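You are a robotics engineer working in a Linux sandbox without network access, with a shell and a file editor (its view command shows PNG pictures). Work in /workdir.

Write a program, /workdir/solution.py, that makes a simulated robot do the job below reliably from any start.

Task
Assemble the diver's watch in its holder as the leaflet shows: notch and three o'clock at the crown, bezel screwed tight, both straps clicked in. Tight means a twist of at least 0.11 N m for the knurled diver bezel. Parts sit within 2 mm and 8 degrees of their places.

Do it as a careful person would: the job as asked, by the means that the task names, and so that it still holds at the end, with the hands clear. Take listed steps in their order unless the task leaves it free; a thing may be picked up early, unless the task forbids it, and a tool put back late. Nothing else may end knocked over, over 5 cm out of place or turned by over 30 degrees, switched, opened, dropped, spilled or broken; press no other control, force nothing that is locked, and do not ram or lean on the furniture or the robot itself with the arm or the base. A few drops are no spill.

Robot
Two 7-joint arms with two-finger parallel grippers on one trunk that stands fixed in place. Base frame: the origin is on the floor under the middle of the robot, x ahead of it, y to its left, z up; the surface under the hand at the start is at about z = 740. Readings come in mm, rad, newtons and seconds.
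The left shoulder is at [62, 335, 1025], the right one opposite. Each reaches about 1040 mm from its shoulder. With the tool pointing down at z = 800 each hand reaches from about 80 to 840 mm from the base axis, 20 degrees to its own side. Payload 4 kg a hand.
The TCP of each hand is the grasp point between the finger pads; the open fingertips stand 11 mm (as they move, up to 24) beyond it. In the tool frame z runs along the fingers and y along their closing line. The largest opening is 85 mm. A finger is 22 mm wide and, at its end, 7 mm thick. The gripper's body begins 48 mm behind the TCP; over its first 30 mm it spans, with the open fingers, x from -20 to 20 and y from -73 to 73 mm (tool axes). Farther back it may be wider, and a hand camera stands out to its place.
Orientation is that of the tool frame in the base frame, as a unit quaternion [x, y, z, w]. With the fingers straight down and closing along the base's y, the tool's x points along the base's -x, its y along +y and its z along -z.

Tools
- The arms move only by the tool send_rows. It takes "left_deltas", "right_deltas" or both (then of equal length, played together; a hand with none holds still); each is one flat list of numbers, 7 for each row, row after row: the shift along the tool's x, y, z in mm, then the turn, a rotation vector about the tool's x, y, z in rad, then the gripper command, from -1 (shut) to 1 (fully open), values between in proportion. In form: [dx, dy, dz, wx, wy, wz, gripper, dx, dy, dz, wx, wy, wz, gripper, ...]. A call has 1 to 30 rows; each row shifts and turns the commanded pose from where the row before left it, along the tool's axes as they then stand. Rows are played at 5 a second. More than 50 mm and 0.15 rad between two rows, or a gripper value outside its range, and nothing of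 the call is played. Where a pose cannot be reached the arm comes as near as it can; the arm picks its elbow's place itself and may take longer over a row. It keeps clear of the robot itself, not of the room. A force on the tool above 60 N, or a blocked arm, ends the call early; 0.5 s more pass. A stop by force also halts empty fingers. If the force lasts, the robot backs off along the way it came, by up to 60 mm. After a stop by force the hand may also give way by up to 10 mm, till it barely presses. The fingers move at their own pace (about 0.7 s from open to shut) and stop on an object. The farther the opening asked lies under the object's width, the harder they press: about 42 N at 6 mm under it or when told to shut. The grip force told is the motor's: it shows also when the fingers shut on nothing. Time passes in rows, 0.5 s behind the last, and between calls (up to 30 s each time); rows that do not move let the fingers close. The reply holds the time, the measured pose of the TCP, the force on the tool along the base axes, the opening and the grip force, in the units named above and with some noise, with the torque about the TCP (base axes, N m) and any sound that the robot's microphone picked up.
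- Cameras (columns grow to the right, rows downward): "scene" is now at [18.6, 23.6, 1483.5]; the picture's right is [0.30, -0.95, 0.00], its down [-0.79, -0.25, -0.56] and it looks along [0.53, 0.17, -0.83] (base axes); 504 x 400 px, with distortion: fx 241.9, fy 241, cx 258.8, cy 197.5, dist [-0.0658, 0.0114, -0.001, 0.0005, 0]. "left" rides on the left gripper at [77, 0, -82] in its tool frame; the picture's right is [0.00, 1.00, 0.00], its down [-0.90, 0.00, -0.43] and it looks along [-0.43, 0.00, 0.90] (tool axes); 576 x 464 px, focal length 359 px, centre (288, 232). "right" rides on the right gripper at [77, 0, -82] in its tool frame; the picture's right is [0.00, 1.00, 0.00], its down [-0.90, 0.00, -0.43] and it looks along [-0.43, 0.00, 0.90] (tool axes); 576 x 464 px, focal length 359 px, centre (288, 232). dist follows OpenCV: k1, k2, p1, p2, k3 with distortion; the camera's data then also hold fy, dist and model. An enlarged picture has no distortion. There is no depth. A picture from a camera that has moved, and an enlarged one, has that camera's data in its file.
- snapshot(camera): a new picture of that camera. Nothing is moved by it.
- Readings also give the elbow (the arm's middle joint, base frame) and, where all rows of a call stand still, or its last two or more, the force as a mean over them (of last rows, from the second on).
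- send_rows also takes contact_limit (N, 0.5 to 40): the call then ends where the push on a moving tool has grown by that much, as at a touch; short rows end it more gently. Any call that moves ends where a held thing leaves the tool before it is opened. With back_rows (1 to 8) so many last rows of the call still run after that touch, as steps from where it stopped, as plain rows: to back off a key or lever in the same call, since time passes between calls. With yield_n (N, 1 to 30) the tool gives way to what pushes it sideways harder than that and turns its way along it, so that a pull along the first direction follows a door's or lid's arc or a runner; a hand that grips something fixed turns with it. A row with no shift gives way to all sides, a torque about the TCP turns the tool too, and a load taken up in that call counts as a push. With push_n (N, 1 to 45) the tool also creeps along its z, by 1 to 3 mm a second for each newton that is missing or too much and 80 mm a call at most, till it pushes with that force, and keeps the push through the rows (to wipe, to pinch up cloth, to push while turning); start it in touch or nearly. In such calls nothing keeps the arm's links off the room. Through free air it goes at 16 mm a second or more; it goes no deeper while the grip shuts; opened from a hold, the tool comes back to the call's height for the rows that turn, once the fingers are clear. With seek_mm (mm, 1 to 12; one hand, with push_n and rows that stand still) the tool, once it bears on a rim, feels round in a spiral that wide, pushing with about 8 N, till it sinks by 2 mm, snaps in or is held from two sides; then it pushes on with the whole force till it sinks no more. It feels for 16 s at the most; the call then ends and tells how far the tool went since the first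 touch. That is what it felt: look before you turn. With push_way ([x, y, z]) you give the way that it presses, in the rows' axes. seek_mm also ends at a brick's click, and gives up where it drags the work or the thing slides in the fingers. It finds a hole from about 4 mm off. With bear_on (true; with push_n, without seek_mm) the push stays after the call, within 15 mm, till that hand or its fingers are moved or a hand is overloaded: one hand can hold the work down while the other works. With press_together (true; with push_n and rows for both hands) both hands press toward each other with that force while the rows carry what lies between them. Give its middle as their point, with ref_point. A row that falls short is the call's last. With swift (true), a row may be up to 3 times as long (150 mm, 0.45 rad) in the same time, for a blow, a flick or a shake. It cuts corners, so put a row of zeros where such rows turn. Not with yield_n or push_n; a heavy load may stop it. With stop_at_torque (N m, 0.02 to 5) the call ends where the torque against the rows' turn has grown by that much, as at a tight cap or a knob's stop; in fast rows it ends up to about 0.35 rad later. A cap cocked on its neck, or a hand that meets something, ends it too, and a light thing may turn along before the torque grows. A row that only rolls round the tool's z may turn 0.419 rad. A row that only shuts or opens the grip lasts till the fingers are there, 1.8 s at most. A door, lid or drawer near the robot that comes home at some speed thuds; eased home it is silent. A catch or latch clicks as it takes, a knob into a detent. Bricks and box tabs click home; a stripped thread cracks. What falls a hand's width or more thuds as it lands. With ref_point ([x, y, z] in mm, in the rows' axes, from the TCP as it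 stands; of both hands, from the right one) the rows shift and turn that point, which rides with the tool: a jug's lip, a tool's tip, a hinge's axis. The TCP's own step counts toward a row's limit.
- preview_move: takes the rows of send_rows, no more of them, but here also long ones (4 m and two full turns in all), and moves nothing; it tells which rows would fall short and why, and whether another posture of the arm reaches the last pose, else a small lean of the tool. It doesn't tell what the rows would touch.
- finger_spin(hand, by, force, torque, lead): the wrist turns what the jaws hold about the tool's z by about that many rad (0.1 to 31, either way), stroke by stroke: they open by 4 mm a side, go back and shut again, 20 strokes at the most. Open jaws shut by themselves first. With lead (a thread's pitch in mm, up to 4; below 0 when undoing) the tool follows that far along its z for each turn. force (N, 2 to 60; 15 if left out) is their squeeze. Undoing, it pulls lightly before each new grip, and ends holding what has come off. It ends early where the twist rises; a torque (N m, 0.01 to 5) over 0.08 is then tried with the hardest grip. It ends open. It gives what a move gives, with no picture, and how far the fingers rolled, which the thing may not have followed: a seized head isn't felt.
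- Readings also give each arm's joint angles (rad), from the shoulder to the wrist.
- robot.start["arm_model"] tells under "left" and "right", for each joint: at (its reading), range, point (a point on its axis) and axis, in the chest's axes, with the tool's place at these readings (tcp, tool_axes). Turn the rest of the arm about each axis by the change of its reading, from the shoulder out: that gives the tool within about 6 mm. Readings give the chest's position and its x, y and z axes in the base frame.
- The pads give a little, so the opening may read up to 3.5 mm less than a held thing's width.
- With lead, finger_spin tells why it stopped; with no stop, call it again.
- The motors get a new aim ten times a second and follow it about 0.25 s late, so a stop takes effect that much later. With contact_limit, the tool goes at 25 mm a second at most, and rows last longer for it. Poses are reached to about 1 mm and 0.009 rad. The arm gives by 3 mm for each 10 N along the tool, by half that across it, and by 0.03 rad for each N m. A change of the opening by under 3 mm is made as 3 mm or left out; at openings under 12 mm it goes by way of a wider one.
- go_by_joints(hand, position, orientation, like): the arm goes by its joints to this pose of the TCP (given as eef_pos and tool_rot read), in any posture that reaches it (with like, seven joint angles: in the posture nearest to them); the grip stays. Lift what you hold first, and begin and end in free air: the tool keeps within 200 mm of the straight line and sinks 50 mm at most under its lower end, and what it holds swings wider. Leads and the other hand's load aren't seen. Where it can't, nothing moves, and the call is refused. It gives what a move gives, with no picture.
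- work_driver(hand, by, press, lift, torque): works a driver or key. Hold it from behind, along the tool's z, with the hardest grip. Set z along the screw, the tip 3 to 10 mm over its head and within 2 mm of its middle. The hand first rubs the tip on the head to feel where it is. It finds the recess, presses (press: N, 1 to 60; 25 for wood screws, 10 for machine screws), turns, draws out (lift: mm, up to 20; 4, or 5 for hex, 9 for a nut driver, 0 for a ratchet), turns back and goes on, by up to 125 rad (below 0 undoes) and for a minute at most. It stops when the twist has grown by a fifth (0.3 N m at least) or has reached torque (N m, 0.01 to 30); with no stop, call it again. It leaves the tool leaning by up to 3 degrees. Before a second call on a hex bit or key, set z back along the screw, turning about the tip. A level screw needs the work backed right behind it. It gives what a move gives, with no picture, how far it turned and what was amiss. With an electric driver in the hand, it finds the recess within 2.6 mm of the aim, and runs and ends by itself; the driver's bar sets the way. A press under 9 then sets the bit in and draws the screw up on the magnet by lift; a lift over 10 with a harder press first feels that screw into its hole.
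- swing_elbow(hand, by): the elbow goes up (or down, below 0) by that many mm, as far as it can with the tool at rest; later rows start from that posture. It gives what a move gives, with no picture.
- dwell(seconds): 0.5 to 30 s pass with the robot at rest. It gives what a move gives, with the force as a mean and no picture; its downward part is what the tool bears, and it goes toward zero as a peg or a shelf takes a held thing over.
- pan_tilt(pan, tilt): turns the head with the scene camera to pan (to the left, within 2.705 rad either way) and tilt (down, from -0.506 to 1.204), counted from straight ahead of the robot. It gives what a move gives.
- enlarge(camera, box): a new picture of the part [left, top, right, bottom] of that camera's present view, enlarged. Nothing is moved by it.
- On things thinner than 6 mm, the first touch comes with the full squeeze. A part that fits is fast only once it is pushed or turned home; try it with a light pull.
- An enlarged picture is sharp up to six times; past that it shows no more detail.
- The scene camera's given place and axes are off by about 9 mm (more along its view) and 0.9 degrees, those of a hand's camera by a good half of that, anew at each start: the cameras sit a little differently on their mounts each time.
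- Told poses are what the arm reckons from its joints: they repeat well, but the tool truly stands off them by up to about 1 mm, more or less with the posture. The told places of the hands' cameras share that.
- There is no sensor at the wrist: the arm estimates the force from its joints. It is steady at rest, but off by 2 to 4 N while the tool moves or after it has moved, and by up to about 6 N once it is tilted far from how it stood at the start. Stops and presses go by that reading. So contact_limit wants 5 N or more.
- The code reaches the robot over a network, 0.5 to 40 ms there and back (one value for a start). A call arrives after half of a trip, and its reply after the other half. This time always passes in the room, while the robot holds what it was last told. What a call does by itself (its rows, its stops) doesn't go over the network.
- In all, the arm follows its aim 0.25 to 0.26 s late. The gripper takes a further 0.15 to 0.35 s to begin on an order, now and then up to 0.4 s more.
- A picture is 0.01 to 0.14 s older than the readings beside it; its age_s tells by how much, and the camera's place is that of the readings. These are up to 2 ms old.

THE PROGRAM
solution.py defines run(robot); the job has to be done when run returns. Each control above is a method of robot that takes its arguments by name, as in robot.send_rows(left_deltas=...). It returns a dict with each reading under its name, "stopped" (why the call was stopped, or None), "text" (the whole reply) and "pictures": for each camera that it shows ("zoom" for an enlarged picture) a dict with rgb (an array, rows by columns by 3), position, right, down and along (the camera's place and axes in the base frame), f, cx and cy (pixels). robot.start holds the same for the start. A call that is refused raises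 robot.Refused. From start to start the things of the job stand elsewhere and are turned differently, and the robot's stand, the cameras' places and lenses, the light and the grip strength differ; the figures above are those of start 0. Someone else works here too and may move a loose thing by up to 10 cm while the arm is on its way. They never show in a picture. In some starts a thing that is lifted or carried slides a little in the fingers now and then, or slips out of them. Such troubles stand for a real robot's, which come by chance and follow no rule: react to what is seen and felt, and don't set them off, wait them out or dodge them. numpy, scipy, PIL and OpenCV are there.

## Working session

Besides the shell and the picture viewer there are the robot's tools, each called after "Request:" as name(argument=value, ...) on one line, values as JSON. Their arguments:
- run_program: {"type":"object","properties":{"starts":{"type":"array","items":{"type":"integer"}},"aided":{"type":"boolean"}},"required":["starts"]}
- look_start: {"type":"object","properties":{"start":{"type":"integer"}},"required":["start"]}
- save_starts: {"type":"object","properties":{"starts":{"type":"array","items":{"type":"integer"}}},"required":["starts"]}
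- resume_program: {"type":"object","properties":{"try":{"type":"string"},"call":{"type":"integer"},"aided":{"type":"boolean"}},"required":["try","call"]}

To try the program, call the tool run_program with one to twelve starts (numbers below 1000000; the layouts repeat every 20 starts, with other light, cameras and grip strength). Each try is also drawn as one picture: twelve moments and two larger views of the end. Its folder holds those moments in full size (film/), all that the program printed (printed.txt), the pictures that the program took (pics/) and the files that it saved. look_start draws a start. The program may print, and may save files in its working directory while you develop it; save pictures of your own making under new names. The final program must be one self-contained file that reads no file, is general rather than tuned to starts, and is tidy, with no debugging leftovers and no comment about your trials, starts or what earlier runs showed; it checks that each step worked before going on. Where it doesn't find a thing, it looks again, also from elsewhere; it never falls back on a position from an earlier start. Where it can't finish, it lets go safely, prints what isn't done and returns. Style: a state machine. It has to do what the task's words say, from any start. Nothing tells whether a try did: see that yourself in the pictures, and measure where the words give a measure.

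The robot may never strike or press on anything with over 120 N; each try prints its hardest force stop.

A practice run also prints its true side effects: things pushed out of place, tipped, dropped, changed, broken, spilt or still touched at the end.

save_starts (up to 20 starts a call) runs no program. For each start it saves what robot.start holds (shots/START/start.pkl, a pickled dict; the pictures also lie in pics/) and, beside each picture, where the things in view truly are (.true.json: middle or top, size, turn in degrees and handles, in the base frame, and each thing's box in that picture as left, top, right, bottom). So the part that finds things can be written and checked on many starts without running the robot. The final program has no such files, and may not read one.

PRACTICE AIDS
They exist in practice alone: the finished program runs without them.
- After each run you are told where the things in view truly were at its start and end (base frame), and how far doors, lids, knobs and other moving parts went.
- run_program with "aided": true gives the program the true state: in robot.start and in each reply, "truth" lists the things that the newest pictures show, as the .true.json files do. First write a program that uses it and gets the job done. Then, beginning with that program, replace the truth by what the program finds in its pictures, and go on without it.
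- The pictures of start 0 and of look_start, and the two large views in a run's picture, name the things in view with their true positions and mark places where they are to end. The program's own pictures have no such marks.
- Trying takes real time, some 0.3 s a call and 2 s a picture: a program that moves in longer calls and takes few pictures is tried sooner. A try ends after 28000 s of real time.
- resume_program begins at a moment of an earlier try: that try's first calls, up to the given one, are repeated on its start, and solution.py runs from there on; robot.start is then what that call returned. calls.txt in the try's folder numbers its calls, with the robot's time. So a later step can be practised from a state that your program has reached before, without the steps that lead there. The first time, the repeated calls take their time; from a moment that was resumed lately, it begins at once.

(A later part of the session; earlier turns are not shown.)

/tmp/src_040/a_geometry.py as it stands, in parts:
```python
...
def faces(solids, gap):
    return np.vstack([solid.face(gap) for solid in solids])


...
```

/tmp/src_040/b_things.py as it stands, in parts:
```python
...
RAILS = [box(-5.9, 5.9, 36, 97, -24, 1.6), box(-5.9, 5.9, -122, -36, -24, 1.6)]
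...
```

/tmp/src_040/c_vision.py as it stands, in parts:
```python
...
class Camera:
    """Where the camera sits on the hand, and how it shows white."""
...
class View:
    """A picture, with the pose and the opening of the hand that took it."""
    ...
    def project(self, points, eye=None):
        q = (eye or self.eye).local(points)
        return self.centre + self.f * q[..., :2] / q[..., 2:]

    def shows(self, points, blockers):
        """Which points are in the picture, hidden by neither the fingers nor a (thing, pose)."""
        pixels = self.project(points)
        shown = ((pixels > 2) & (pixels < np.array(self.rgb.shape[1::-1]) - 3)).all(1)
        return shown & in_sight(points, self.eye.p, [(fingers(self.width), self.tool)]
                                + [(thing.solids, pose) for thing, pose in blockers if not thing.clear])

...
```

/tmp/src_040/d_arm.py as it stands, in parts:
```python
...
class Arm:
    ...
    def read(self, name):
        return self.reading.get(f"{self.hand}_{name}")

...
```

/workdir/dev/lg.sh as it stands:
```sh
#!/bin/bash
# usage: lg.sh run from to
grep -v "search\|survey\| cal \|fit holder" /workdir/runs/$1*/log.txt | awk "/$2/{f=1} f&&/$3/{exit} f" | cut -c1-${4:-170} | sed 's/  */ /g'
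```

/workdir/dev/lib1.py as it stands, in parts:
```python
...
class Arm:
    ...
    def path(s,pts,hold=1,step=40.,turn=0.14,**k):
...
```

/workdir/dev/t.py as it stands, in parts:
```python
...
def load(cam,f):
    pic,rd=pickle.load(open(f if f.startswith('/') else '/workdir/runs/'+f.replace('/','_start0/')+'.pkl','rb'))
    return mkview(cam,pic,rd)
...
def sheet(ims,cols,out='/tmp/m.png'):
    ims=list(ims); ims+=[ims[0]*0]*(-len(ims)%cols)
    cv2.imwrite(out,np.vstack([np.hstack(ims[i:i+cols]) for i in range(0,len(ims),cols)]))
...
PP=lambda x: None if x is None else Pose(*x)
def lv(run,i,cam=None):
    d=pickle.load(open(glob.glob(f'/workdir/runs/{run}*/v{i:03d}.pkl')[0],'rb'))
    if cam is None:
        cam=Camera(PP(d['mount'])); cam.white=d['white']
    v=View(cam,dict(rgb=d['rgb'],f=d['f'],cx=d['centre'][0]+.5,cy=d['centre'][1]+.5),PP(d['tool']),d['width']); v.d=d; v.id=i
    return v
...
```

```bash
cd /workdir; dev/lg.sh 041_start17 "^FIND long" "^GIVE" | head -90
```

```text
FIND long strap call 503 t 730 cpu 177 w 85.2/0.0 
 fit long strap [82, 83] [186.83 -74.5 -4. ] yaw 11.3 tilt 0.4 met 0.69 moved [-0.28 1.6 1.36] [-0.17 0.38 1.06]
 fit long strap [82, 83] [187.03 -74.99 -4.5 ] yaw 11.4 tilt 0.0 met 0.58 moved [ 0.1 -0.51 0. ] [-0. -0. 0.03]
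PICK long strap call 508 t 736 cpu 178 w 85.2/0.1 
 grip of 15 part [443.88 -32.52 759.11] yaw -78.9 tilt 0.0 cost 0 side 11 tips [37.54 7.36 -2. ] pitch 0 grounded False proper True
 land 6 [ 0.09 0.07 -0.13] F [-0.4 0.8 -0.6]
LAY_ON long strap call 518 t 750 cpu 178 w 23.6/20.5 
 . 519 tips [179.63 -37.09 20.29] b 100.8 F [ 0.7 -0.7 -1.6] Mz -0.04 w 23.6 20.9
 T long diver strap [445.0, -32.0, 788.0] -79.0 0 [786.0, 791.0]
 . 520 tips [ 0.06 -43.49 20.49] b 89.5 F [ 0.81 -1.4 -0.8 ] Mz 0.13 w 23.6 20.7
 T long diver strap [438.0, 155.0, 789.0] -90.0 0 [787.0, 791.0]
 fit long strap [84] [ 0.04 -82.36 23.01] yaw -0.2 tilt 0.5 met 0.63 moved [-0.55 0.12 -0.06] [ 0.04 -0.21 0.2 ]
 fit long strap [84] [ 0.05 -82.18 23.25] yaw -0.2 tilt 0.3 met 0.65 moved [-0.36 0.14 -0.45] [0.05 0.02 0.21]
 . 522 tips [ -0.09 -42.75 10.59] b 89.4 F [ 0.1 -0.6 1. ] Mz 0.15 w 23.6 20.9
 T long diver strap [439.0, 155.0, 779.0] -90.0 0 [776.0, 781.0]
 . 523 tips [ 0.56 -42.55 9.69] b 89.5 F [-1.29 -2.91 8.7 ] Mz 0.16 w 23.6 20.7
 T blue dial movement [519.0, 155.0, 770.0] -92.0 0 [766.0, 773.0]
 T orange dial ring [519.0, 155.0, 773.0] -92.0 0 [771.0, 774.0]
 T long diver strap [439.0, 155.0, 778.0] -90.0 1 [775.0, 780.0]
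 land 1 [ 1.18 -0.2 3.55] F [-2.9 1.3 8.7]
 TROUBLE Trouble('something is in the way of the hand')
RECOVER long strap call 523 t 756 cpu 178 w 23.6/20.7 
 T steel diver case [520.0, 155.0, 770.0] -90.0 0 [764.0, 775.0]
 T notched casing ring [520.0, 155.0, 768.0] -90.0 0 [766.0, 771.0]
 T blue dial movement [520.0, 155.0, 769.0] -92.0 0 [766.0, 773.0]
 T stemmed diver crown [520.0, 134.0, 768.0] -89.0 9 [763.0, 774.0]
 T orange dial ring [520.0, 155.0, 773.0] -92.0 0 [772.0, 774.0]
 T thick diver crystal [520.0, 155.0, 775.0] -93.0 0 [774.0, 777.0]
 T knurled diver bezel [520.0, 155.0, 775.0] -97.0 0 [771.0, 778.0]
 T short diver strap [589.0, 155.0, 769.0] -90.0 0 [766.0, 772.0]
 T long diver strap [440.0, 155.0, 778.0] -90.0 0 [776.0, 780.0]
 T steel diver case [520.0, 155.0, 770.0] -90.0 0 [764.0, 776.0]
 T long diver strap [440.0, 155.0, 788.0] -90.0 0 [786.0, 790.0]
 T long diver strap [493.0, 204.0, 788.0] -135.0 0 [786.0, 791.0]
 T long diver strap [562.0, 238.0, 789.0] -180.0 0 [787.0, 791.0]
 T long diver strap [481.0, 238.0, 789.0] -180.0 0 [787.0, 791.0]
 fit case [85, 86] [-0.12 -0.65 0. ] yaw 0.2 tilt 0.0 met 0.43 moved [-0.34 0.74 -0. ] [-0. -0. -0.19]
 fit case [85, 86] [-0.58 -0.61 -1.12] yaw 0.3 tilt 1.8 met 0.49 moved [-0.46 0.04 -1.12] [-0.69 1.68 0.18]
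LAY_ON long strap call 530 t 764 cpu 179 w 23.6/20.8 
 . 531 tips [-22.27 -40.49 21.39] b 44.2 F [-0.2 -0.9 -1.6] Mz 0.05 w 23.6 21.0
 T long diver strap [452.0, 205.0, 789.0] -135.0 0 [787.0, 792.0]
 . 532 tips [ -0.84 -42.01 20.99] b 89.1 F [-0.2 0.3 -0.6] Mz 0.16 w 23.6 21.2
 T long diver strap [439.0, 156.0, 789.0] -90.0 0 [786.0, 791.0]
 fit long strap [87] [ -1.09 -81.03 23.14] yaw -0.5 tilt 0.1 met 0.63 moved [-0.12 0.01 -0.02] [ 0. -0.1 -0.01]
 fit long strap [87] [ -1.08 -80.78 23.3 ] yaw -0.5 tilt 0.4 met 0.64 moved [ 0.14 0.01 -0.4 ] [-0.01 0.22 -0. ]
 . 534 tips [ -0.65 -41.71 11.19] b 89.0 F [ 0.5 -0.4 0.4] Mz 0.27 w 23.6 21.4
 T long diver strap [440.0, 156.0, 779.0] -91.0 0 [776.0, 781.0]
 . 535 tips [ -0.6 -41.71 9.69] b 89.2 F [ 0.11 -2.6 5.9 ] Mz 0.28 w 23.6 21.5
 T orange dial ring [520.0, 155.0, 773.0] -92.0 0 [771.0, 774.0]
 T long diver strap [440.0, 156.0, 777.0] -91.0 1 [775.0, 780.0]
 land 1 [1.17 0.47 3.57] F [-2.6 -0.1 5.9]
 TROUBLE Trouble('something is in the way of the hand')
RECOVER long strap call 535 t 770 cpu 179 w 23.6/21.5 
 T steel diver case [521.0, 155.0, 770.0] -90.0 0 [764.0, 775.0]
 T notched casing ring [521.0, 155.0, 768.0] -90.0 0 [766.0, 771.0]
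 T blue dial movement [521.0, 155.0, 769.0] -92.0 0 [766.0, 773.0]
 T stemmed diver crown [521.0, 134.0, 768.0] -89.0 9 [763.0, 774.0]
 T orange dial ring [521.0, 155.0, 773.0] -92.0 0 [772.0, 774.0]
 T knurled diver bezel [521.0, 155.0, 775.0] -98.0 0 [771.0, 778.0]
 T short diver strap [590.0, 155.0, 769.0] -90.0 0 [766.0, 772.0]
 T long diver strap [441.0, 156.0, 778.0] -91.0 1 [775.0, 780.0]
 T thick diver crystal [521.0, 155.0, 775.0] -93.0 0 [774.0, 777.0]
 T long diver strap [441.0, 157.0, 788.0] -91.0 1 [785.0, 790.0]
 T long diver strap [493.0, 205.0, 789.0] -135.0 0 [786.0, 791.0]
 T long diver strap [561.0, 238.0, 789.0] -180.0 0 [787.0, 792.0]
 T long diver strap [481.0, 239.0, 790.0] 180.0 0 [787.0, 792.0]
 fit case [88, 89] [0.07 0.38 0. ] yaw 0.2 tilt 0.0 met 0.40 moved [ 0.19 1.03 -0. ] [-0. -0. 0.03]
 fit case [88, 89] [-0.47 0.47 -1.28] yaw 0.2 tilt 2.1 met 0.46 moved [-0.54 0.09 -1.28] [-0.48 2.01 0.03]
LAY_ON long strap call 542 t 777 cpu 180 w 23.6/20.7 
 . 543 tips [-23. -39.03 21.99] b 44.4 F [-0.8 -1. -0.9] Mz 0.04 w 23.6 21.1
 T long diver strap [454.0, 205.0, 790.0] -135.0 0 [788.0, 792.0]
 . 544 tips [ 0.2 -40.6 21.69] b 89.4 F [-0.4 0.1 -0.9] Mz 0.15 w 23.6 21.2
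 T long diver strap [441.0, 155.0, 790.0] -90.0 1 [787.0, 792.0]
 fit long strap [90] [ 0.08 -79.76 23.74] yaw -0.3 tilt 0.2 met 0.64 moved [-0.13 -0. -0.02] [-0.01 0.16 0.04]
 fit long strap [90] [ 0.08 -79.58 23.87] yaw -0.3 tilt 0.4 met 0.64 moved [ 0.06 -0. -0.3 ] [-0.03 0.38 0.04]
 . 546 tips [ 0.4 -40.6 11.79] b 89.2 F [ 0.6 -0.3 0.3] Mz 0.16 w 23.6 20.9
 T long diver strap [441.0, 155.0, 779.0] -90.0 1 [777.0, 782.0]
 . 547 tips [ 0.5 -40.51 9.79] b 89.4 F [-0.19 -1.4 6.2 ] Mz 0.2 w 23.6 20.7
 T steel diver case [521.0, 155.0, 770.0] -90.0 0 [764.0, 776.0]
 T orange dial ring [521.0, 155.0, 773.0] -92.0 0 [771.0, 774.0]
 T knurled diver bezel [521.0, 155.0, 775.0] -97.0 0 [771.0, 778.0]
 T long diver strap [441.0, 155.0, 778.0] -90.0 1 [775.0, 780.0]
 land 1 [ 1.21 -0.41 3.69] F [-1.4 0.2 6.2]
 TROUBLE Trouble('something is in the way of the hand')
RECOVER long strap call 547 t 784 cpu 180 w 23.6/20.7 
 T steel diver case [521.0, 155.0, 770.0] -90.0 0 [764.0, 775.0]
 T notched casing ring [522.0, 155.0, 768.0] -90.0 0 [766.0, 771.0]
 T orange dial ring [521.0, 155.0, 773.0] -92.0 0 [772.0, 774.0]
 T knurled diver bezel [521.0, 155.0, 775.0] -98.0 0 [771.0, 778.0]
 T long diver strap [441.0, 155.0, 778.0] -90.0 1 [775.0, 781.0]
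```

```bash
cd /workdir; python3 - <<'EOF'
exec(open('dev/t.py').read())
ims=[cv2.resize(lv('041_start9',i).rgb[...,::-1],None,fx=.9,fy=.9) for i in (1,2,5,13,20,21)]
sheet(ims,3); print(lv('041_start9',20).camera.white)
EOF
dev/lg.sh 041_start14 "^LAY_ON long" "^NEXT" | grep -v " T [^ls]" | head -60
```

```text
[1.06 1.03 0.91]
LAY_ON long strap call 464 t 622 cpu 53 w 23.6/13.3 
 . 465 tips [201.66 -6.16 20.39] b 63.6 F [ 0. 0.8 -1.6] Mz 0.04 w 23.6 12.6
 T long diver strap [430.0, -30.0, 788.0] -116.0 0 [786.0, 790.0]
 . 466 tips [ -0.95 -43.81 20.99] b 88.5 F [1.9 1.3 0.6] Mz 0.0 w 23.6 13.3
 T long diver strap [389.0, 157.0, 788.0] -91.0 0 [786.0, 791.0]
 fit long strap [68] [ -1.91 -82.06 22.68] yaw -1.2 tilt 0.1 met 0.61 moved [ 0.27 -0.15 0.03] [-0.01 -0.13 -0.18]
 fit long strap [68] [ -1.9 -82.18 22.54] yaw -1.2 tilt 0.3 met 0.62 moved [ 0.15 -0.14 0.33] [-0.06 -0.35 -0.18]
 . 468 tips [ -0.95 -43.51 11.99] b 88.2 F [-0.9 0.2 0.8] Mz 0.1 w 23.6 13.4
 T long diver strap [389.0, 157.0, 779.0] -91.0 0 [777.0, 782.0]
 . 469 tips [ -0.9 -43.81 6.89] b 88.2 F [ 0.1 -0.1 -0.1] Mz 0.14 w 23.6 15.9
 T steel diver case [469.0, 155.0, 770.0] -91.0 0 [764.0, 776.0]
 T long diver strap [389.0, 157.0, 771.0] -91.0 4 [766.0, 777.0]
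 . 470 tips [ -0.7 -43.51 6.59] b 88.2 F [ 2.2 -0.3 -0.1] Mz 0.1 w 23.6 15.1
 T stemmed diver crown [469.0, 134.0, 768.0] -90.0 9 [763.0, 774.0]
 T long diver strap [389.0, 156.0, 771.0] -91.0 4 [765.0, 777.0]
 . 471 tips [ -0.85 -44.91 6.49] b 88.2 F [2. 2. 0.7] Mz 0.09 w 23.6 15.6
 T long diver strap [388.0, 156.0, 771.0] -91.0 4 [765.0, 777.0]
 . 472 tips [ -0.4 -44.12 6.09] b 88.2 F [-0.8 -0.6 -0.3] Mz 0.1 w 23.6 15.4
 . 473 tips [ -0.4 -44.32 6.99] b 88.2 F [ 1.8 1.5 -0.1] Mz 0.02 w 23.6 15.9
 T long diver strap [388.0, 156.0, 772.0] -91.0 4 [766.0, 777.0]
 land 5 [-0.13 -0.21 0.37] F [ 1.5 -1.8 -0.1]
 . 474 tips [ -0.4 -44.32 7.09] b 88.2 F [ 1.68 1.52 -0.14] Mz 0.03 w 23.6 15.3
 . 475 tips [ -0.2 -44.16 4.69] b 88.2 F [1.11 0.61 1.93] Mz 0.02 w 23.6 15.3
 T long diver strap [388.0, 156.0, 770.0] -91.0 3 [766.0, 775.0]
 . 476 tips [ -0.3 -43.92 3.29] b 88.4 F [0.42 0.42 4.23] Mz 0.09 w 23.6 15.0
 T steel diver case [469.0, 155.0, 770.0] -91.0 2 [763.0, 777.0]
 T stemmed diver crown [469.0, 134.0, 769.0] -89.0 10 [763.0, 774.0]
 T short diver strap [538.0, 154.0, 771.0] -91.0 2 [767.0, 775.0]
 T long diver strap [388.0, 156.0, 770.0] -91.0 2 [766.0, 774.0]
 TROUBLE Trouble('it catches on the case')
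RECOVER long strap call 476 t 636 cpu 53 w 23.6/15.0 
 T steel diver case [470.0, 155.0, 770.0] -91.0 0 [764.0, 776.0]
 T stemmed diver crown [470.0, 134.0, 768.0] -85.0 9 [763.0, 774.0]
 T short diver strap [539.0, 154.0, 769.0] -91.0 0 [766.0, 772.0]
 T long diver strap [388.0, 156.0, 770.0] -91.0 2 [766.0, 773.0]
 T long diver strap [388.0, 156.0, 786.0] -91.0 2 [783.0, 790.0]
 T long diver strap [442.0, 204.0, 787.0] -135.0 1 [784.0, 791.0]
 T long diver strap [509.0, 237.0, 788.0] -179.0 1 [784.0, 791.0]
 T long diver strap [429.0, 237.0, 788.0] -179.0 1 [784.0, 791.0]
 fit case [69, 70] [ 0.42 -0.4 0. ] yaw -0.8 tilt 0.0 met 0.40 moved [ 0.24 0.82 -0. ] [-0. -0. 0.43]
 fit case [69, 70] [ 0.37 -0.45 -0.63] yaw -0.7 tilt 1.3 met 0.46 moved [-0.06 -0.06 -0.63] [-0.77 -1.04 0.14]
LAY_ON long strap call 483 t 643 cpu 53 w 23.6/15.1 
 . 484 tips [-22.44 -41.83 21.09] b 44.4 F [-0.7 0.8 -0.5] Mz -0.01 w 23.6 15.1
 T long diver strap [402.0, 204.0, 787.0] -135.0 2 [784.0, 791.0]
 . 485 tips [ -0.14 -43.16 21.89] b 88.8 F [0.4 2. 0.4] Mz 0.01 w 23.6 15.4
 T long diver strap [389.0, 155.0, 788.0] -91.0 2 [784.0, 792.0]
 fit long strap [71] [ -0.75 -81.27 22.61] yaw -0.7 tilt 1.4 met 0.59 moved [ 0.18 -0.01 0.02] [-0. 1.31 -0.2 ]
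 fit long strap [71] [ -0.75 -82.94 22.3 ] yaw -0.7 tilt 1.5 met 0.60 moved [-1.49 0.02 0.29] [-0.02 1.37 -0.2 ]
 . 487 tips [ -0.26 -43.84 11.89] b 88.8 F [0. 2.2 1.4] Mz 0.14 w 23.6 15.1
 T long diver strap [389.0, 155.0, 779.0] -91.0 0 [777.0, 782.0]
 . 488 tips [ 0.2 -43.58 6.99] b 88.8 F [1.2 0.7 0.7] Mz 0.16 w 23.6 14.9
 T long diver strap [389.0, 155.0, 774.0] -91.0 0 [772.0, 777.0]
 land 1 [-0.02 -0.22 0.35] F [ 0.7 -1.2 0.7]
 . 489 tips [ 0.2 -43.54 6.99] b 88.7 F [1.24 0.56 0.77] Mz 0.16 w 23.6 15.3
 . 490 tips [ 0. -43.78 4.89] b 88.8 F [1.08 1.35 1.12] Mz 0.14 w 23.6 15.4
 T long diver strap [389.0, 155.0, 772.0] -91.0 0 [770.0, 775.0]
 . 491 tips [ 0.2 -43.78 2.19] b 88.8 F [0.33 1.65 0.74] Mz 0.16 w 23.6 15.0
 T steel diver case [470.0, 154.0, 770.0] -90.0 0 [764.0, 776.0]
 T stemmed diver crown [470.0, 133.0, 768.0] -84.0 9 [763.0, 774.0]
 T short diver strap [540.0, 154.0, 769.0] -90.0 0 [766.0, 772.0]
```

View /tmp/m.png

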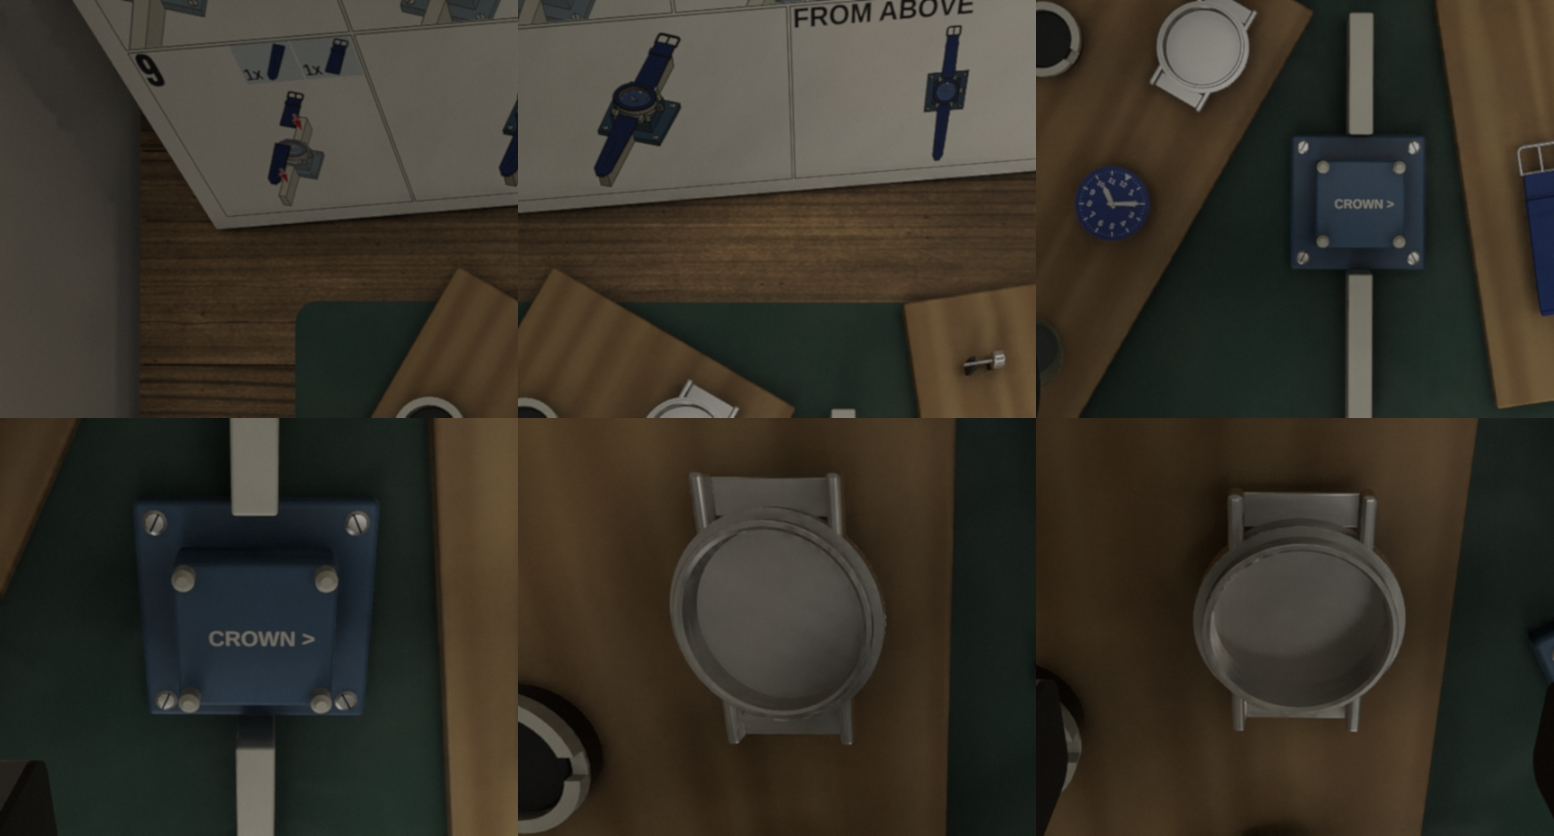

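```bash
cd /workdir; cat > /tmp/expo.py <<'EOF'
exec(open('dev/t.py').read())
import os
for run in sorted(glob.glob('runs/030*')+glob.glob('runs/035*')+glob.glob('runs/041*')+glob.glob('runs/038*')):
    run=os.path.basename(run)
    n=len(glob.glob(f'runs/{run}/v*.pkl'))
    vs=[]
    for i in range(1,min(n,22)+1):
        d=pickle.load(open(f'runs/{run}/v{i:03d}.pkl','rb'))
        cam=Camera(PP(d['mount'])); v=View(cam,dict(rgb=d['rgb'],f=d['f'],cx=d['centre'][0]+.5,cy=d['centre'][1]+.5),PP(d['tool']),d['width']); v.d=d; vs.append(v)
    H=PP([v for v in vs if v.d['holder']][-1].d['holder']); 
    ov=[v for v in vs if v.d['state']=='FIND_HOLDER'][:6]
    def rails(v):
        P=H(faces(RAILS,2)); P=P[v.shows(P,[])]
        if len(P)<10: return 0
        c,r=np.rint(v.project(P)).astype(int).T; return int(np.median(v.rgb[r,c].mean(1)))
    allp=np.vstack([v.rgb.reshape(-1,3) for v in ov]); low=np.vstack([v.rgb.reshape(-1,3) for v in ov[3:]])
    cal=[v for v in vs if v.d['state']=='CALIBRATE']
    print(run,'ov rails',max(rails(v) for v in ov),'cal',[rails(v) for v in cal],'ov mean %.0f'%allp.mean(),'p99',np.percentile(allp.min(1),[90,98,99.7]),'low',np.percentile(low.min(1),[98,99.5]),vs[-1].d['white'])
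EOF
python3 /tmp/expo.py
```

```text
Traceback (most recent call last):
  File "/tmp/expo.py", line 10, in <module>
    H=PP([v for v in vs if v.d['holder']][-1].d['holder']);
         ~~~~~~~~~~~~~~~~~~~~~~~~~~~~~~~~^^^^
IndexError: list index out of range
```

```bash
cd /workdir; dev/lg.sh 041_start16 "^LAY_ON long" "^NEXT" | grep -v " T [^ls]" | head -90; ls shots | wc -l
```

```text
LAY_ON long strap call 448 t 603 cpu 48 w 23.5/21.6 
 . 449 tips [185.06 25.12 20.78] b 105.5 F [ 0.9 -1.4 -0.3] Mz 0.08 w 23.5 21.3
 T long diver strap [508.0, 60.0, 789.0] -74.0 0 [787.0, 791.0]
 . 450 tips [ -0.69 -45.94 20.78] b 90.8 F [ 0.1 -0. 1. ] Mz 0.18 w 23.5 21.1
 T long diver strap [436.0, 255.0, 789.0] -89.0 0 [787.0, 791.0]
 fit long strap [66] [ -0.04 -84.73 22.5 ] yaw 1.0 tilt 0.2 met 0.58 moved [-0.33 -0.04 -0.03] [ 0.01 -0.02 -0.81]
 fit long strap [66] [ -0.02 -85.3 22.46] yaw 1.0 tilt 0.0 met 0.64 moved [-0.91 -0.02 0.12] [-0.1 -0.19 -0.81]
 . 452 tips [ -0.59 -45.18 11.08] b 90.0 F [-0.5 -0.3 0.4] Mz 0.1 w 23.5 21.2
 T long diver strap [437.0, 255.0, 779.0] -90.0 0 [777.0, 781.0]
 . 453 tips [ -0.29 -45.48 5.88] b 89.8 F [-0.2 -0.1 1.6] Mz 0.12 w 23.5 21.5
 T long diver strap [436.0, 255.0, 774.0] -90.0 0 [772.0, 776.0]
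 . 454 tips [ -0.18 -43.78 6.68] b 89.8 F [-0.8 0.4 0.6] Mz 0.02 w 23.5 20.8
 T long diver strap [438.0, 255.0, 775.0] -90.0 0 [773.0, 777.0]
 . 455 tips [ -0.18 -43.88 6.78] b 89.8 F [-0.6 -1. 0. ] Mz 0.04 w 23.5 21.1
 land 3 [ 0.33 -0.07 0.33] F [-1. 0.6 0. ]
 . 456 tips [ -0.18 -43.88 6.88] b 89.8 F [-0.47 -1.17 -0.01] Mz 0.03 w 23.5 21.1
 . 457 tips [ -0.18 -43.58 4.18] b 89.8 F [ 0.05 -1.78 -0.23] Mz -0.08 w 23.5 21.4
 T stemmed diver crown [518.0, 234.0, 768.0] -95.0 8 [763.0, 774.0]
 T long diver strap [438.0, 255.0, 772.0] -90.0 0 [770.0, 774.0]
 . 458 tips [ -0.28 -44.28 1.78] b 89.8 F [ 0.01 -0.64 -0.33] Mz 0.05 w 23.5 20.7
 T steel diver case [520.0, 255.0, 770.0] -91.0 0 [764.0, 775.0]
 T stemmed diver crown [520.0, 234.0, 768.0] -93.0 9 [763.0, 774.0]
 T short diver strap [589.0, 255.0, 769.0] -90.0 0 [766.0, 772.0]
 T long diver strap [438.0, 255.0, 770.0] -90.0 0 [768.0, 772.0]
 . 459 tips [ -0.18 -43.84 1.18] b 89.8 F [ 0.31 -1.04 2.73] Mz 0.08 w 23.5 21.3
 T steel diver case [520.0, 255.0, 770.0] -91.0 0 [764.0, 776.0]
 T long diver strap [438.0, 255.0, 769.0] -90.0 0 [767.0, 771.0]
 . 460 tips [ 0.12 -43.04 0.88] b 89.8 F [-0.55 -2.54 8.15] Mz 0.12 w 23.5 21.5
 T steel diver case [520.0, 255.0, 770.0] -91.0 1 [764.0, 776.0]
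 T short diver strap [589.0, 255.0, 770.0] -90.0 1 [767.0, 773.0]
 T long diver strap [439.0, 255.0, 769.0] -90.0 1 [766.0, 771.0]
 . 461 tips [ 0.12 -43.18 1.18] b 89.8 F [-0.3 -0.9 0.8] Mz 0.12 w 23.5 21.6
 T steel diver case [520.0, 255.0, 770.0] -91.0 0 [764.0, 776.0]
 T short diver strap [589.0, 255.0, 769.0] -89.0 0 [766.0, 772.0]
 T long diver strap [439.0, 255.0, 769.0] -90.0 0 [767.0, 771.0]
 . 462 tips [ 0.12 -43.19 1.78] b 89.8 F [-0.34 -0.95 -0.16] Mz 0.12 w 31.7 0.1
 T steel diver case [520.0, 255.0, 770.0] -91.0 0 [764.0, 775.0]
 T long diver strap [439.0, 255.0, 769.0] -90.0 1 [766.0, 772.0]
CHECK long strap call 462 t 619 cpu 48 w 31.7/0.1 
 fit case [67, 68] [0.23 0.02 0. ] yaw -0.7 tilt 0.0 met 0.24 moved [0.32 1.78 0. ] [-0. 0. -0.44]
 fit case [67, 68] [-0.18 1.3 -1.14] yaw -2.6 tilt 3.3 met 0.27 moved [-0.43 1.28 -1.14] [ 3.24 -0.77 -1.85]
 TROUBLE Trouble('the case is not seated in the holder')
RECOVER long strap call 468 t 626 cpu 49 w 85.2/0.1 
FIND long strap call 469 t 627 cpu 49 w 85.2/0.0 
 fit long strap [69, 70] [ 0.27 -80.8 3.53] yaw 0.1 tilt 3.3 met 0.56 moved [-0.3 0.35 0.29] [0.75 3.18 0.37]
 fit long strap [69, 70] [ 0.41 -80.77 3.29] yaw 0.1 tilt 4.3 met 0.58 moved [ 1.11 0.22 -1.04] [ 0.53 -23.71 0.52]
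 fit long strap [69, 70] [ 0.28 -76.3 3.94] yaw 0.1 tilt 2.7 met 0.48 moved [-0.44 -0.59 -3.64] [0.65 2.66 0.33]
 fit long strap [69, 70] [ 0.27 -80.84 3.53] yaw 0.1 tilt 3.2 met 0.56 moved [-0.3 1.4 -2.22] [-7.22 3.16 0.15]
PICK long strap call 474 t 632 cpu 73 w 85.2/0.1 
 grip of 14 part [439.71 255.22 767.7 ] yaw -89.8 tilt 4.3 cost 7 side 0 tips [38.21 -0.16 -2.45] pitch 0 grounded False proper True
 land 3 [ 0.12 -0.01 -0.36] F [-1.1 0.7 0.3]
 T steel diver case [520.0, 254.0, 770.0] -89.0 0 [764.0, 775.0]
 T stemmed diver crown [520.0, 234.0, 768.0] -92.0 9 [763.0, 774.0]
 T short diver strap [589.0, 256.0, 769.0] -88.0 0 [766.0, 772.0]
 T long diver strap [438.0, 255.0, 769.0] -90.0 1 [766.0, 772.0]
LAY_ON long strap call 481 t 665 cpu 73 w 23.5/21.9 
 . 482 tips [ 0.31 -43.23 20.18] b 90.4 F [-1. -1.6 -0.8] Mz -0.01 w 23.5 0.0
 T stemmed diver crown [520.0, 234.0, 768.0] -92.0 8 [763.0, 774.0]
 T long diver strap [438.0, 255.0, 769.0] -91.0 1 [766.0, 772.0]
 ! 483 send_rows ['stopped in row 1 (left hand): the held thing left the tool; the commanded pose is now the measured one']
 . 483 tips [ 0.41 -43.13 20.07] b 90.4 F [-0.9 -1.5 -0.7] Mz -0.02 w 18.7 0.8
 TROUBLE Trouble('stopped in row 1 (left hand): the held thing left the tool; the commanded pose is now the measured one')
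RECOVER long strap call 483 t 667 cpu 73 w 18.7/0.8 
FIND long strap call 485 t 670 cpu 73 w 31.7/0.0 
 fit long strap [77, 78] [ -0.06 -81.25 3.66] yaw -0.7 tilt 0.9 met 0.75 moved [0.25 0.44 0.38] [0.84 0.32 1.37]
 fit long strap [77, 78] [ -0.03 -81.91 3.5 ] yaw -0.6 tilt 1.3 met 0.70 moved [-1.05 4.52 5.87] [ 1.24 0.4 -1.53]
 fit long strap [77, 78] [ -0.05 -81.44 3.61] yaw -0.6 tilt 1.1 met 0.74 moved [ 0.26 1.12 -1.93] [-7.01 0.26 -1.61]
 fit long strap [77, 78] [ -0.05 -81.27 3.63] yaw -0.7 tilt 0.9 met 0.74 moved [-0.37 0.25 3.83] [8.82 0.18 1.39]
 fit long strap [77, 78] [ 0.17 -81.42 2.83] yaw -0.9 tilt 0.0 met 0.55 moved [ 0.23 -0.16 0. ] [ 0. -0. -0.25]
PICK long strap call 501 t 686 cpu 99 w 85.2/0.1 
 grip of 14 part [439.06 255.47 766.41] yaw -90.9 tilt 0.0 cost 0 side -1 tips [38.25 -0.59 -2. ] pitch 0 grounded False proper True
 land 2 [ 0.08 0.02 -0.33] F [-1.6 0.2 -0.2]
 T stemmed diver crown [520.0, 234.0, 768.0] -92.0 9 [763.0, 774.0]
LAY_ON long strap call 507 t 719 cpu 99 w 23.5/20.9 
 . 508 tips [ -0.14 -43.18 20.08] b 89.0 F [ 0.5 -1.4 -0.5] Mz 0.14 w 23.5 21.6
 T steel diver case [520.0, 254.0, 770.0] -90.0 0 [764.0, 776.0]
 T long diver strap [438.0, 255.0, 789.0] -91.0 1 [786.0, 792.0]
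 . 509 tips [ -0.54 -44.44 20.98] b 89.6 F [ 0.2 -2.2 -0.4] Mz -0.03 w 23.5 21.4
 T long diver strap [437.0, 256.0, 790.0] -90.0 1 [787.0, 793.0]
 fit long strap [79] [ -0.61 -82.8 23.57] yaw -0.1 tilt 0.4 met 0.59 moved [-0.04 0.01 -0.02] [-0.03 -0.49 -0.22]
 fit long strap [79] [ -0.62 -84.17 23.67] yaw -0.1 tilt 0.8 met 0.65 moved [-1.37 -0.03 -0.9 ] [-0.1 0.66 -0.29]
 . 511 tips [ -0.43 -44.39 11.28] b 89.5 F [ 0.5 -1.5 0. ] Mz 0.11 w 23.5 20.8
 T long diver strap [437.0, 255.0, 780.0] -90.0 1 [776.0, 783.0]
 . 512 tips [ -0.53 -44.99 5.98] b 89.5 F [-0.7 -0.4 -0.3] Mz 0.13 w 23.5 21.3
 T long diver strap [436.0, 256.0, 775.0] -90.0 1 [771.0, 778.0]
 . 513 tips [ -0.23 -44.59 5.58] b 89.5 F [ 0.2 -1.6 -1. ] Mz 0.13 w 23.5 21.9
 T long diver strap [437.0, 255.0, 774.0] -90.0 1 [771.0, 778.0]
 land 2 [ 0.04 -0.07 -0.38] F [-1.6 -0.2 -1. ]
 . 514 tips [ -0.23 -44.59 5.78] b 89.5 F [ 0.31 -1.55 -0.93] Mz 0.13 w 23.5 21.4
 . 515 tips [ -0.33 -44.59 3.48] b 89.5 F [-0.76 -0.45 -0.26] Mz 0.13 w 23.5 21.8
20
```

```bash
cd /workdir; for r in 16 17 14 15 7 11 18 19; do echo == $r; grep -E "^(SQUARE|CHECK|CLICK|NUDGE|REVIEW)|fit case|T steel" runs/041_start$r/log.txt | awk '/^CHECK short/{f=1} f' | cut -c1-110 | sed 's/  */ /g' | awk '/T steel/{t=$0;next} /fit case/{if($0 ~ /tilt 0.0/) print $0, "|", substr(t,20); next} {print $1,$2}' | tr '\n' ' ' | sed 's/ fit case/\n   /g; s/moved[^|]*|/|/g' | cut -c1-130; echo; done
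```

```text
== 16
CHECK short 
    [60, 61] [ 0.5 -0.38 0. ] yaw -0.2 tilt 0.0 met 0.31 |  CLICK short 
    [62, 63] [-0.1 -1.76 0. ] yaw -0.3 tilt 0.0 met 0.39 |  [519.0, 255.0, 770.0] -91.0 0 [764.0, 776.0] CHECK long 
    [67, 68] [0.23 0.02 0. ] yaw -0.7 tilt 0.0 met 0.24 |  [520.0, 255.0, 770.0] -91.0 0 [764.0, 775.0] CHECK long 
    [80, 81] [ 0.2 -1.16 0. ] yaw 0.1 tilt 0.0 met 0.30 |  [519.0, 255.0, 770.0] -90.0 0 [764.0, 775.0] CLICK long 
    [82, 83] [0.14 1.4 0. ] yaw 0.3 tilt 0.0 met 0.28 |  [521.0, 255.0, 770.0] -90.0 0 [764.0, 775.0] SQUARE call 
    [84, 85] [0.16 1.24 0. ] yaw -0.0 tilt 0.0 met 0.40 |  [521.0, 255.0, 770.0] -90.0 0 [764.0, 775.0] NUDGE call 
    [86, 87] [-1.06 0.08 0. ] yaw 0.3 tilt 0.0 met 0.42 |  [520.0, 256.0, 770.0] -90.0 0 [764.0, 775.0] REVIEW call 
    [88, 89] [-0.97 0.06 0. ] yaw 0.1 tilt 0.0 met 0.44 |  [520.0, 256.0, 770.0] -90.0 0 [764.0, 775.0] 

== 17
CHECK short 
    [78, 79] [ 0.09 -1.46 0. ] yaw 0.6 tilt 0.0 met 0.34 |  CLICK short 
    [80, 81] [ 0.23 -1.38 0. ] yaw 0.3 tilt 0.0 met 0.38 |  [519.0, 155.0, 770.0] -90.0 0 [764.0, 776.0] 
    [85, 86] [-0.12 -0.65 0. ] yaw 0.2 tilt 0.0 met 0.43 |  [520.0, 155.0, 770.0] -90.0 0 [764.0, 776.0] 
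    [88, 89] [0.07 0.38 0. ] yaw 0.2 tilt 0.0 met 0.40 |  [521.0, 155.0, 770.0] -90.0 0 [764.0, 775.0] 
    [91, 92] [0.46 1.07 0. ] yaw -0.6 tilt 0.0 met 0.41 |  [521.0, 155.0, 770.0] -90.0 0 [764.0, 775.0] 
    [94, 95] [-0.11 1.21 0. ] yaw 0.1 tilt 0.0 met 0.44 |  [521.0, 155.0, 770.0] -90.0 0 [764.0, 776.0] 
    [97, 98] [-0.06 0.97 0. ] yaw 0.1 tilt 0.0 met 0.44 |  [521.0, 155.0, 770.0] -90.0 0 [764.0, 776.0] 
    [100, 101] [0.25 1.09 0. ] yaw -0.5 tilt 0.0 met 0.38 |  [521.0, 155.0, 770.0] -90.0 0 [764.0, 776.0] 
    [103, 104] [0.13 1.02 0. ] yaw 0.3 tilt 0.0 met 0.50 |  [521.0, 155.0, 770.0] -90.0 0 [764.0, 776.0] 
    [106, 107] [0.04 0.91 0. ] yaw 0.4 tilt 0.0 met 0.46 |  [521.0, 155.0, 770.0] -90.0 0 [764.0, 776.0] 

== 14
CHECK short 
    [62, 63] [ 1.13 -0.7 0. ] yaw -0.4 tilt 0.0 met 0.37 |  CLICK short 
    [64, 65] [ 0.16 -1.21 0. ] yaw -1.2 tilt 0.0 met 0.41 |  [469.0, 155.0, 770.0] -92.0 0 [764.0, 776.0] 
    [69, 70] [ 0.42 -0.4 0. ] yaw -0.8 tilt 0.0 met 0.40 |  [470.0, 155.0, 770.0] -91.0 0 [764.0, 776.0] CHECK long 
    [72, 73] [1.19 0.7 0. ] yaw 0.3 tilt 0.0 met 0.30 |  [470.0, 154.0, 770.0] -90.0 0 [764.0, 775.0] CLICK long 
    [74, 75] [0.12 1.07 0. ] yaw -0.3 tilt 0.0 met 0.45 |  [471.0, 155.0, 770.0] -90.0 0 [764.0, 775.0] SQUARE call 
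    [76, 77] [0.12 1.18 0. ] yaw -0.1 tilt 0.0 met 0.38 |  [471.0, 155.0, 770.0] -90.0 0 [764.0, 775.0] NUDGE call 
    [78, 79] [-0.76 0.12 0. ] yaw 0.1 tilt 0.0 met 0.45 |  [470.0, 156.0, 770.0] -90.0 0 [764.0, 775.0] REVIEW call 
    [80, 81] [-0.92 0.28 0. ] yaw 0.2 tilt 0.0 met 0.42 |  [470.0, 156.0, 770.0] -90.0 0 [764.0, 775.0] 

== 15
CHECK short 
    [60, 61] [0.6 0.05 0. ] yaw -0.8 tilt 0.0 met 0.29 |  CLICK short 
    [62, 63] [-0.17 -1.26 0. ] yaw -1.8 tilt 0.0 met 0.38 |  [569.0, 155.0, 770.0] -92.0 0 [764.0, 776.0] CHECK long 
    [67, 68] [ 0.55 -0.21 0. ] yaw -1.3 tilt 0.0 met 0.26 |  [570.0, 155.0, 770.0] -91.0 0 [764.0, 775.0] CLICK long 
    [69, 70] [-0.1 1.5 0. ] yaw -2.0 tilt 0.0 met 0.33 |  [571.0, 155.0, 770.0] -92.0 0 [764.0, 775.0] SQUARE call 
    [71, 72] [-0.08 1.15 0. ] yaw -1.9 tilt 0.0 met 0.43 |  [571.0, 155.0, 770.0] -92.0 0 [764.0, 775.0] SQUARE call 
    [73, 74] [-0.28 1.38 0. ] yaw 0.3 tilt 0.0 met 0.42 |  [571.0, 155.0, 770.0] -90.0 0 [764.0, 775.0] NUDGE call 
    [75, 76] [-1.26 0.21 0. ] yaw 0.1 tilt 0.0 met 0.45 |  [570.0, 156.0, 770.0] -90.0 0 [764.0, 775.0] REVIEW call 
    [77, 78] [-1.02 0.31 0. ] yaw 0.1 tilt 0.0 met 0.47 |  [570.0, 156.0, 770.0] -90.0 0 [764.0, 775.0] 

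== 7
CHECK short 
    [58, 59] [-0.54 -0.67 0. ] yaw 0.4 tilt 0.0 met 0.36 |  CLICK short 
    [60, 61] [ 0.07 -1.4 0. ] yaw -1.0 tilt 0.0 met 0.38 |  [519.0, 255.0, 770.0] -90.0 0 [764.0, 776.0] CHECK long 
    [65, 66] [ 0.22 -0.62 0. ] yaw -0.6 tilt 0.0 met 0.33 |  [519.0, 255.0, 770.0] -91.0 0 [764.0, 775.0] CLICK long 
    [67, 68] [0.05 0.79 0. ] yaw -0.2 tilt 0.0 met 0.38 |  [521.0, 255.0, 770.0] -90.0 0 [764.0, 775.0] SQUARE call 
    [69, 70] [-0.14 0.55 0. ] yaw -0.4 tilt 0.0 met 0.43 |  [521.0, 255.0, 770.0] -90.0 0 [764.0, 775.0] NUDGE call 
    [71, 72] [-0.64 0.26 0. ] yaw -0.1 tilt 0.0 met 0.51 |  [520.0, 256.0, 770.0] -90.0 0 [764.0, 775.0] REVIEW call 
    [73, 74] [-0.82 -0.13 0. ] yaw -0.1 tilt 0.0 met 0.43 |  [520.0, 256.0, 770.0] -90.0 0 [764.0, 775.0] 

== 11
CHECK short 
    [72, 73] [-0.5 0.16 0. ] yaw 0.2 tilt 0.0 met 0.29 |  CLICK short 
    [74, 75] [ 0.25 -1.5 0. ] yaw -0.2 tilt 0.0 met 0.32 |  [469.0, 155.0, 770.0] -91.0 0 [764.0, 776.0] CHECK long 
    [79, 80] [ 0.24 -0.33 0. ] yaw -0.2 tilt 0.0 met 0.29 |  [469.0, 155.0, 770.0] -90.0 0 [764.0, 775.0] CLICK long 
    [81, 82] [-0.26 1.24 0. ] yaw 0.1 tilt 0.0 met 0.36 |  [471.0, 155.0, 770.0] -90.0 0 [764.0, 775.0] SQUARE call 
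    [83, 84] [0.38 0.76 0. ] yaw 0.9 tilt 0.0 met 0.38 |  [471.0, 155.0, 770.0] -90.0 0 [764.0, 775.0] SQUARE call 
    [85, 86] [0.36 0.26 0. ] yaw -0.6 tilt 0.0 met 0.48 |  [470.0, 155.0, 770.0] -91.0 0 [764.0, 775.0] NUDGE call 
    [87, 88] [-0.73 0.05 0. ] yaw -0.1 tilt 0.0 met 0.48 |  [470.0, 156.0, 770.0] -90.0 0 [764.0, 775.0] REVIEW call 
    [89, 90] [-0.87 0. 0. ] yaw 0.5 tilt 0.0 met 0.40 |  [470.0, 156.0, 770.0] -90.0 0 [764.0, 775.0] 

== 18
CHECK short 
    [58, 59] [-0.66 -0.22 0. ] yaw 0.3 tilt 0.0 met 0.37 |  CLICK short 
    [60, 61] [-0.12 -1.6 0. ] yaw -0.6 tilt 0.0 met 0.36 |  [519.0, 205.0, 770.0] -91.0 0 [764.0, 776.0] CHECK long 
    [65, 66] [-0.16 -0.57 0. ] yaw -1.0 tilt 0.0 met 0.30 |  [520.0, 205.0, 770.0] -91.0 0 [764.0, 775.0] CLICK long 
    [67, 68] [-0.3 1.73 0. ] yaw -0.4 tilt 0.0 met 0.29 |  [521.0, 205.0, 770.0] -90.0 0 [764.0, 775.0] SQUARE call 
    [69, 70] [-0.18 0.81 0. ] yaw -0.1 tilt 0.0 met 0.37 |  [521.0, 205.0, 770.0] -90.0 0 [764.0, 775.0] NUDGE call 
    [71, 72] [-1.09 0.03 0. ] yaw 0.3 tilt 0.0 met 0.42 |  [520.0, 206.0, 770.0] -90.0 0 [764.0, 775.0] REVIEW call 
    [73, 74] [-1.01 0.15 0. ] yaw 0.4 tilt 0.0 met 0.35 |  [520.0, 206.0, 770.0] -90.0 0 [764.0, 775.0] 

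== 19
CHECK short 
    [77, 78] [-0.64 -1.1 0. ] yaw -0.8 tilt 0.0 met 0.36 |  CLICK short 
    [79, 80] [-0.06 -1.39 0. ] yaw -0.1 tilt 0.0 met 0.39 |  [469.0, 205.0, 770.0] -90.0 0 [764.0, 776.0] CHECK long 
    [84, 85] [ 0.11 -0.64 0. ] yaw -0.2 tilt 0.0 met 0.30 |  [469.0, 205.0, 770.0] -90.0 0 [764.0, 775.0] CLICK long 
    [86, 87] [-0.22 1.09 0. ] yaw 1.2 tilt 0.0 met 0.37 |  [471.0, 205.0, 770.0] -89.0 0 [764.0, 775.0] SQUARE call 
    [88, 89] [-0.27 1.13 0. ] yaw 1.4 tilt 0.0 met 0.36 |  [471.0, 205.0, 770.0] -89.0 0 [764.0, 775.0] SQUARE call 
    [90, 91] [-0.03 1.17 0. ] yaw -0.0 tilt 0.0 met 0.42 |  [471.0, 205.0, 770.0] -90.0 0 [764.0, 775.0] NUDGE call 
    [92, 93] [-0.87 0.11 0. ] yaw 0.3 tilt 0.0 met 0.44 |  [470.0, 206.0, 770.0] -90.0 0 [764.0, 775.0] REVIEW call 
    [94, 95] [-0.93 0.05 0. ] yaw -0.1 tilt 0.0 met 0.41 |  [470.0, 206.0, 770.0] -90.0 0 [764.0, 775.0] 
```

```bash
cd /workdir; sed -i "s/glob.glob('runs\/030\*')+//" /tmp/expo.py; sed -i "s/    H=PP(/    if not [v for v in vs if v.d['holder']]: continue\n    H=PP(/" /tmp/expo.py;  python3 /tmp/expo.py
```

```text
035_start10 ov rails 102 cal [88, 207, 188, 204, 240, 208, 217] ov mean 110 p99 [127. 177. 231.] low [181. 222.] [1.04 1.02 0.94]
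035_start2 ov rails 129 cal [173, 159, 187, 146, 178, 169, 186] ov mean 100 p99 [107. 172. 238.] low [132. 206.] [1.05 1.03 0.92]
035_start3 ov rails 158 cal [99, 55, 176, 123, 174, 152, 154] ov mean 82 p99 [ 85. 124. 166.] low [ 93. 155.] [1.09 1.02 0.88]
035_start4 ov rails 204 cal [200, 153, 187, 145, 169, 165, 164] ov mean 88 p99 [ 89. 137. 181.] low [172. 181.] [1.1  1.03 0.87]
035_start5 ov rails 243 cal [207, 181, 219, 153, 203, 197, 199] ov mean 117 p99 [121. 150. 227.] low [133. 224.] [1.06 1.03 0.9 ]
035_start8 ov rails 204 cal [173, 167, 170, 163, 178, 194, 180] ov mean 97 p99 [114. 162. 192.] low [164. 176.] [1.06 1.02 0.92]
038_start0 ov rails 74 cal [69, 112, 189, 190, 242, 230, 231] ov mean 124 p99 [126. 185. 242.] low [144. 233.] [1.06 1.04 0.9 ]
038_start12 ov rails 169 cal [179, 141, 0, 0, 0, 0, 0, 185, 139, 176] ov mean 102 p99 [143. 156. 183.] low [108. 180.] [1. 1. 1.]
041_start11 ov rails 60 cal [40, 55, 162, 129, 184, 153, 155] ov mean 94 p99 [106. 170. 227.] low [125. 196.] [1.04 1.02 0.94]
041_start14 ov rails 45 cal [53, 87, 57, 139, 178, 165, 170] ov mean 88 p99 [108. 130. 198.] low [135. 202.] [1.15 1.03 0.82]
041_start15 ov rails 202 cal [192, 166, 209, 156, 189, 180, 156] ov mean 98 p99 [103. 180. 222.] low [215. 223.] [1.1  1.01 0.89]
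041_start16 ov rails 181 cal [164, 114, 119, 134, 154, 150, 158] ov mean 84 p99 [ 86. 123. 166.] low [ 96. 166.] [1.1  1.02 0.89]
041_start17 ov rails 254 cal [229, 189, 218, 197, 232, 217, 212] ov mean 119 p99 [137. 228. 246.] low [138. 227.] [1.02 1.02 0.96]
041_start18 ov rails 213 cal [202, 159, 185, 143, 179, 177, 156] ov mean 87 p99 [ 86. 132. 197.] low [103. 196.] [1.09 1.02 0.89]
041_start19 ov rails 202 cal [194, 166, 67, 192, 205, 190, 172] ov mean 102 p99 [175. 201. 209.] low [113. 170.] [1.09 1.01 0.9 ]
041_start7 ov rails 209 cal [189, 163, 190, 159, 191, 182, 172] ov mean 91 p99 [ 98. 185. 206.] low [109. 195.] [1.   1.03 0.97]
041_start9 ov rails 35 cal [31, 48, 92, 112, 111, 104, 111] ov mean 57 p99 [ 82. 109. 119.] low [ 97. 120.] [1.06 1.03 0.91]
```

Request:
save_starts(starts=[40,41,42,43,44,45,46,47,48,49,50,51,52,53,54,55,56,57,58,59])

```text
shots/40: start.pkl, pics/000_scene.true.json, pics/000_right.true.json, pics/000_left.true.json
shots/41: start.pkl, pics/000_scene.true.json, pics/000_right.true.json, pics/000_left.true.json
shots/42: start.pkl, pics/000_scene.true.json, pics/000_right.true.json, pics/000_left.true.json
shots/43: start.pkl, pics/000_scene.true.json, pics/000_right.true.json, pics/000_left.true.json
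shots/44: start.pkl, pics/000_scene.true.json, pics/000_right.true.json, pics/000_left.true.json
shots/45: start.pkl, pics/000_scene.true.json, pics/000_right.true.json, pics/000_left.true.json
shots/46: start.pkl, pics/000_scene.true.json, pics/000_right.true.json, pics/000_left.true.json
shots/47: start.pkl, pics/000_scene.true.json, pics/000_right.true.json, pics/000_left.true.json
shots/48: start.pkl, pics/000_scene.true.json, pics/000_right.true.json, pics/000_left.true.json
shots/49: start.pkl, pics/000_scene.true.json, pics/000_right.true.json, pics/000_left.true.json
shots/50: start.pkl, pics/000_scene.true.json, pics/000_right.true.json, pics/000_left.true.json
shots/51: start.pkl, pics/000_scene.true.json, pics/000_right.true.json, pics/000_left.true.json
shots/52: start.pkl, pics/000_scene.true.json, pics/000_right.true.json, pics/000_left.true.json
shots/53: start.pkl, pics/000_scene.true.json, pics/000_right.true.json, pics/000_left.true.json
shots/54: start.pkl, pics/000_scene.true.json, pics/000_right.true.json, pics/000_left.true.json
shots/55: start.pkl, pics/000_scene.true.json, pics/000_right.true.json, pics/000_left.true.json
shots/56: start.pkl, pics/000_scene.true.json, pics/000_right.true.json, pics/000_left.true.json
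shots/57: start.pkl, pics/000_scene.true.json, pics/000_right.true.json, pics/000_left.true.json
shots/58: start.pkl, pics/000_scene.true.json, pics/000_right.true.json, pics/000_left.true.json
shots/59: start.pkl, pics/000_scene.true.json, pics/000_right.true.json, pics/000_left.true.json
```

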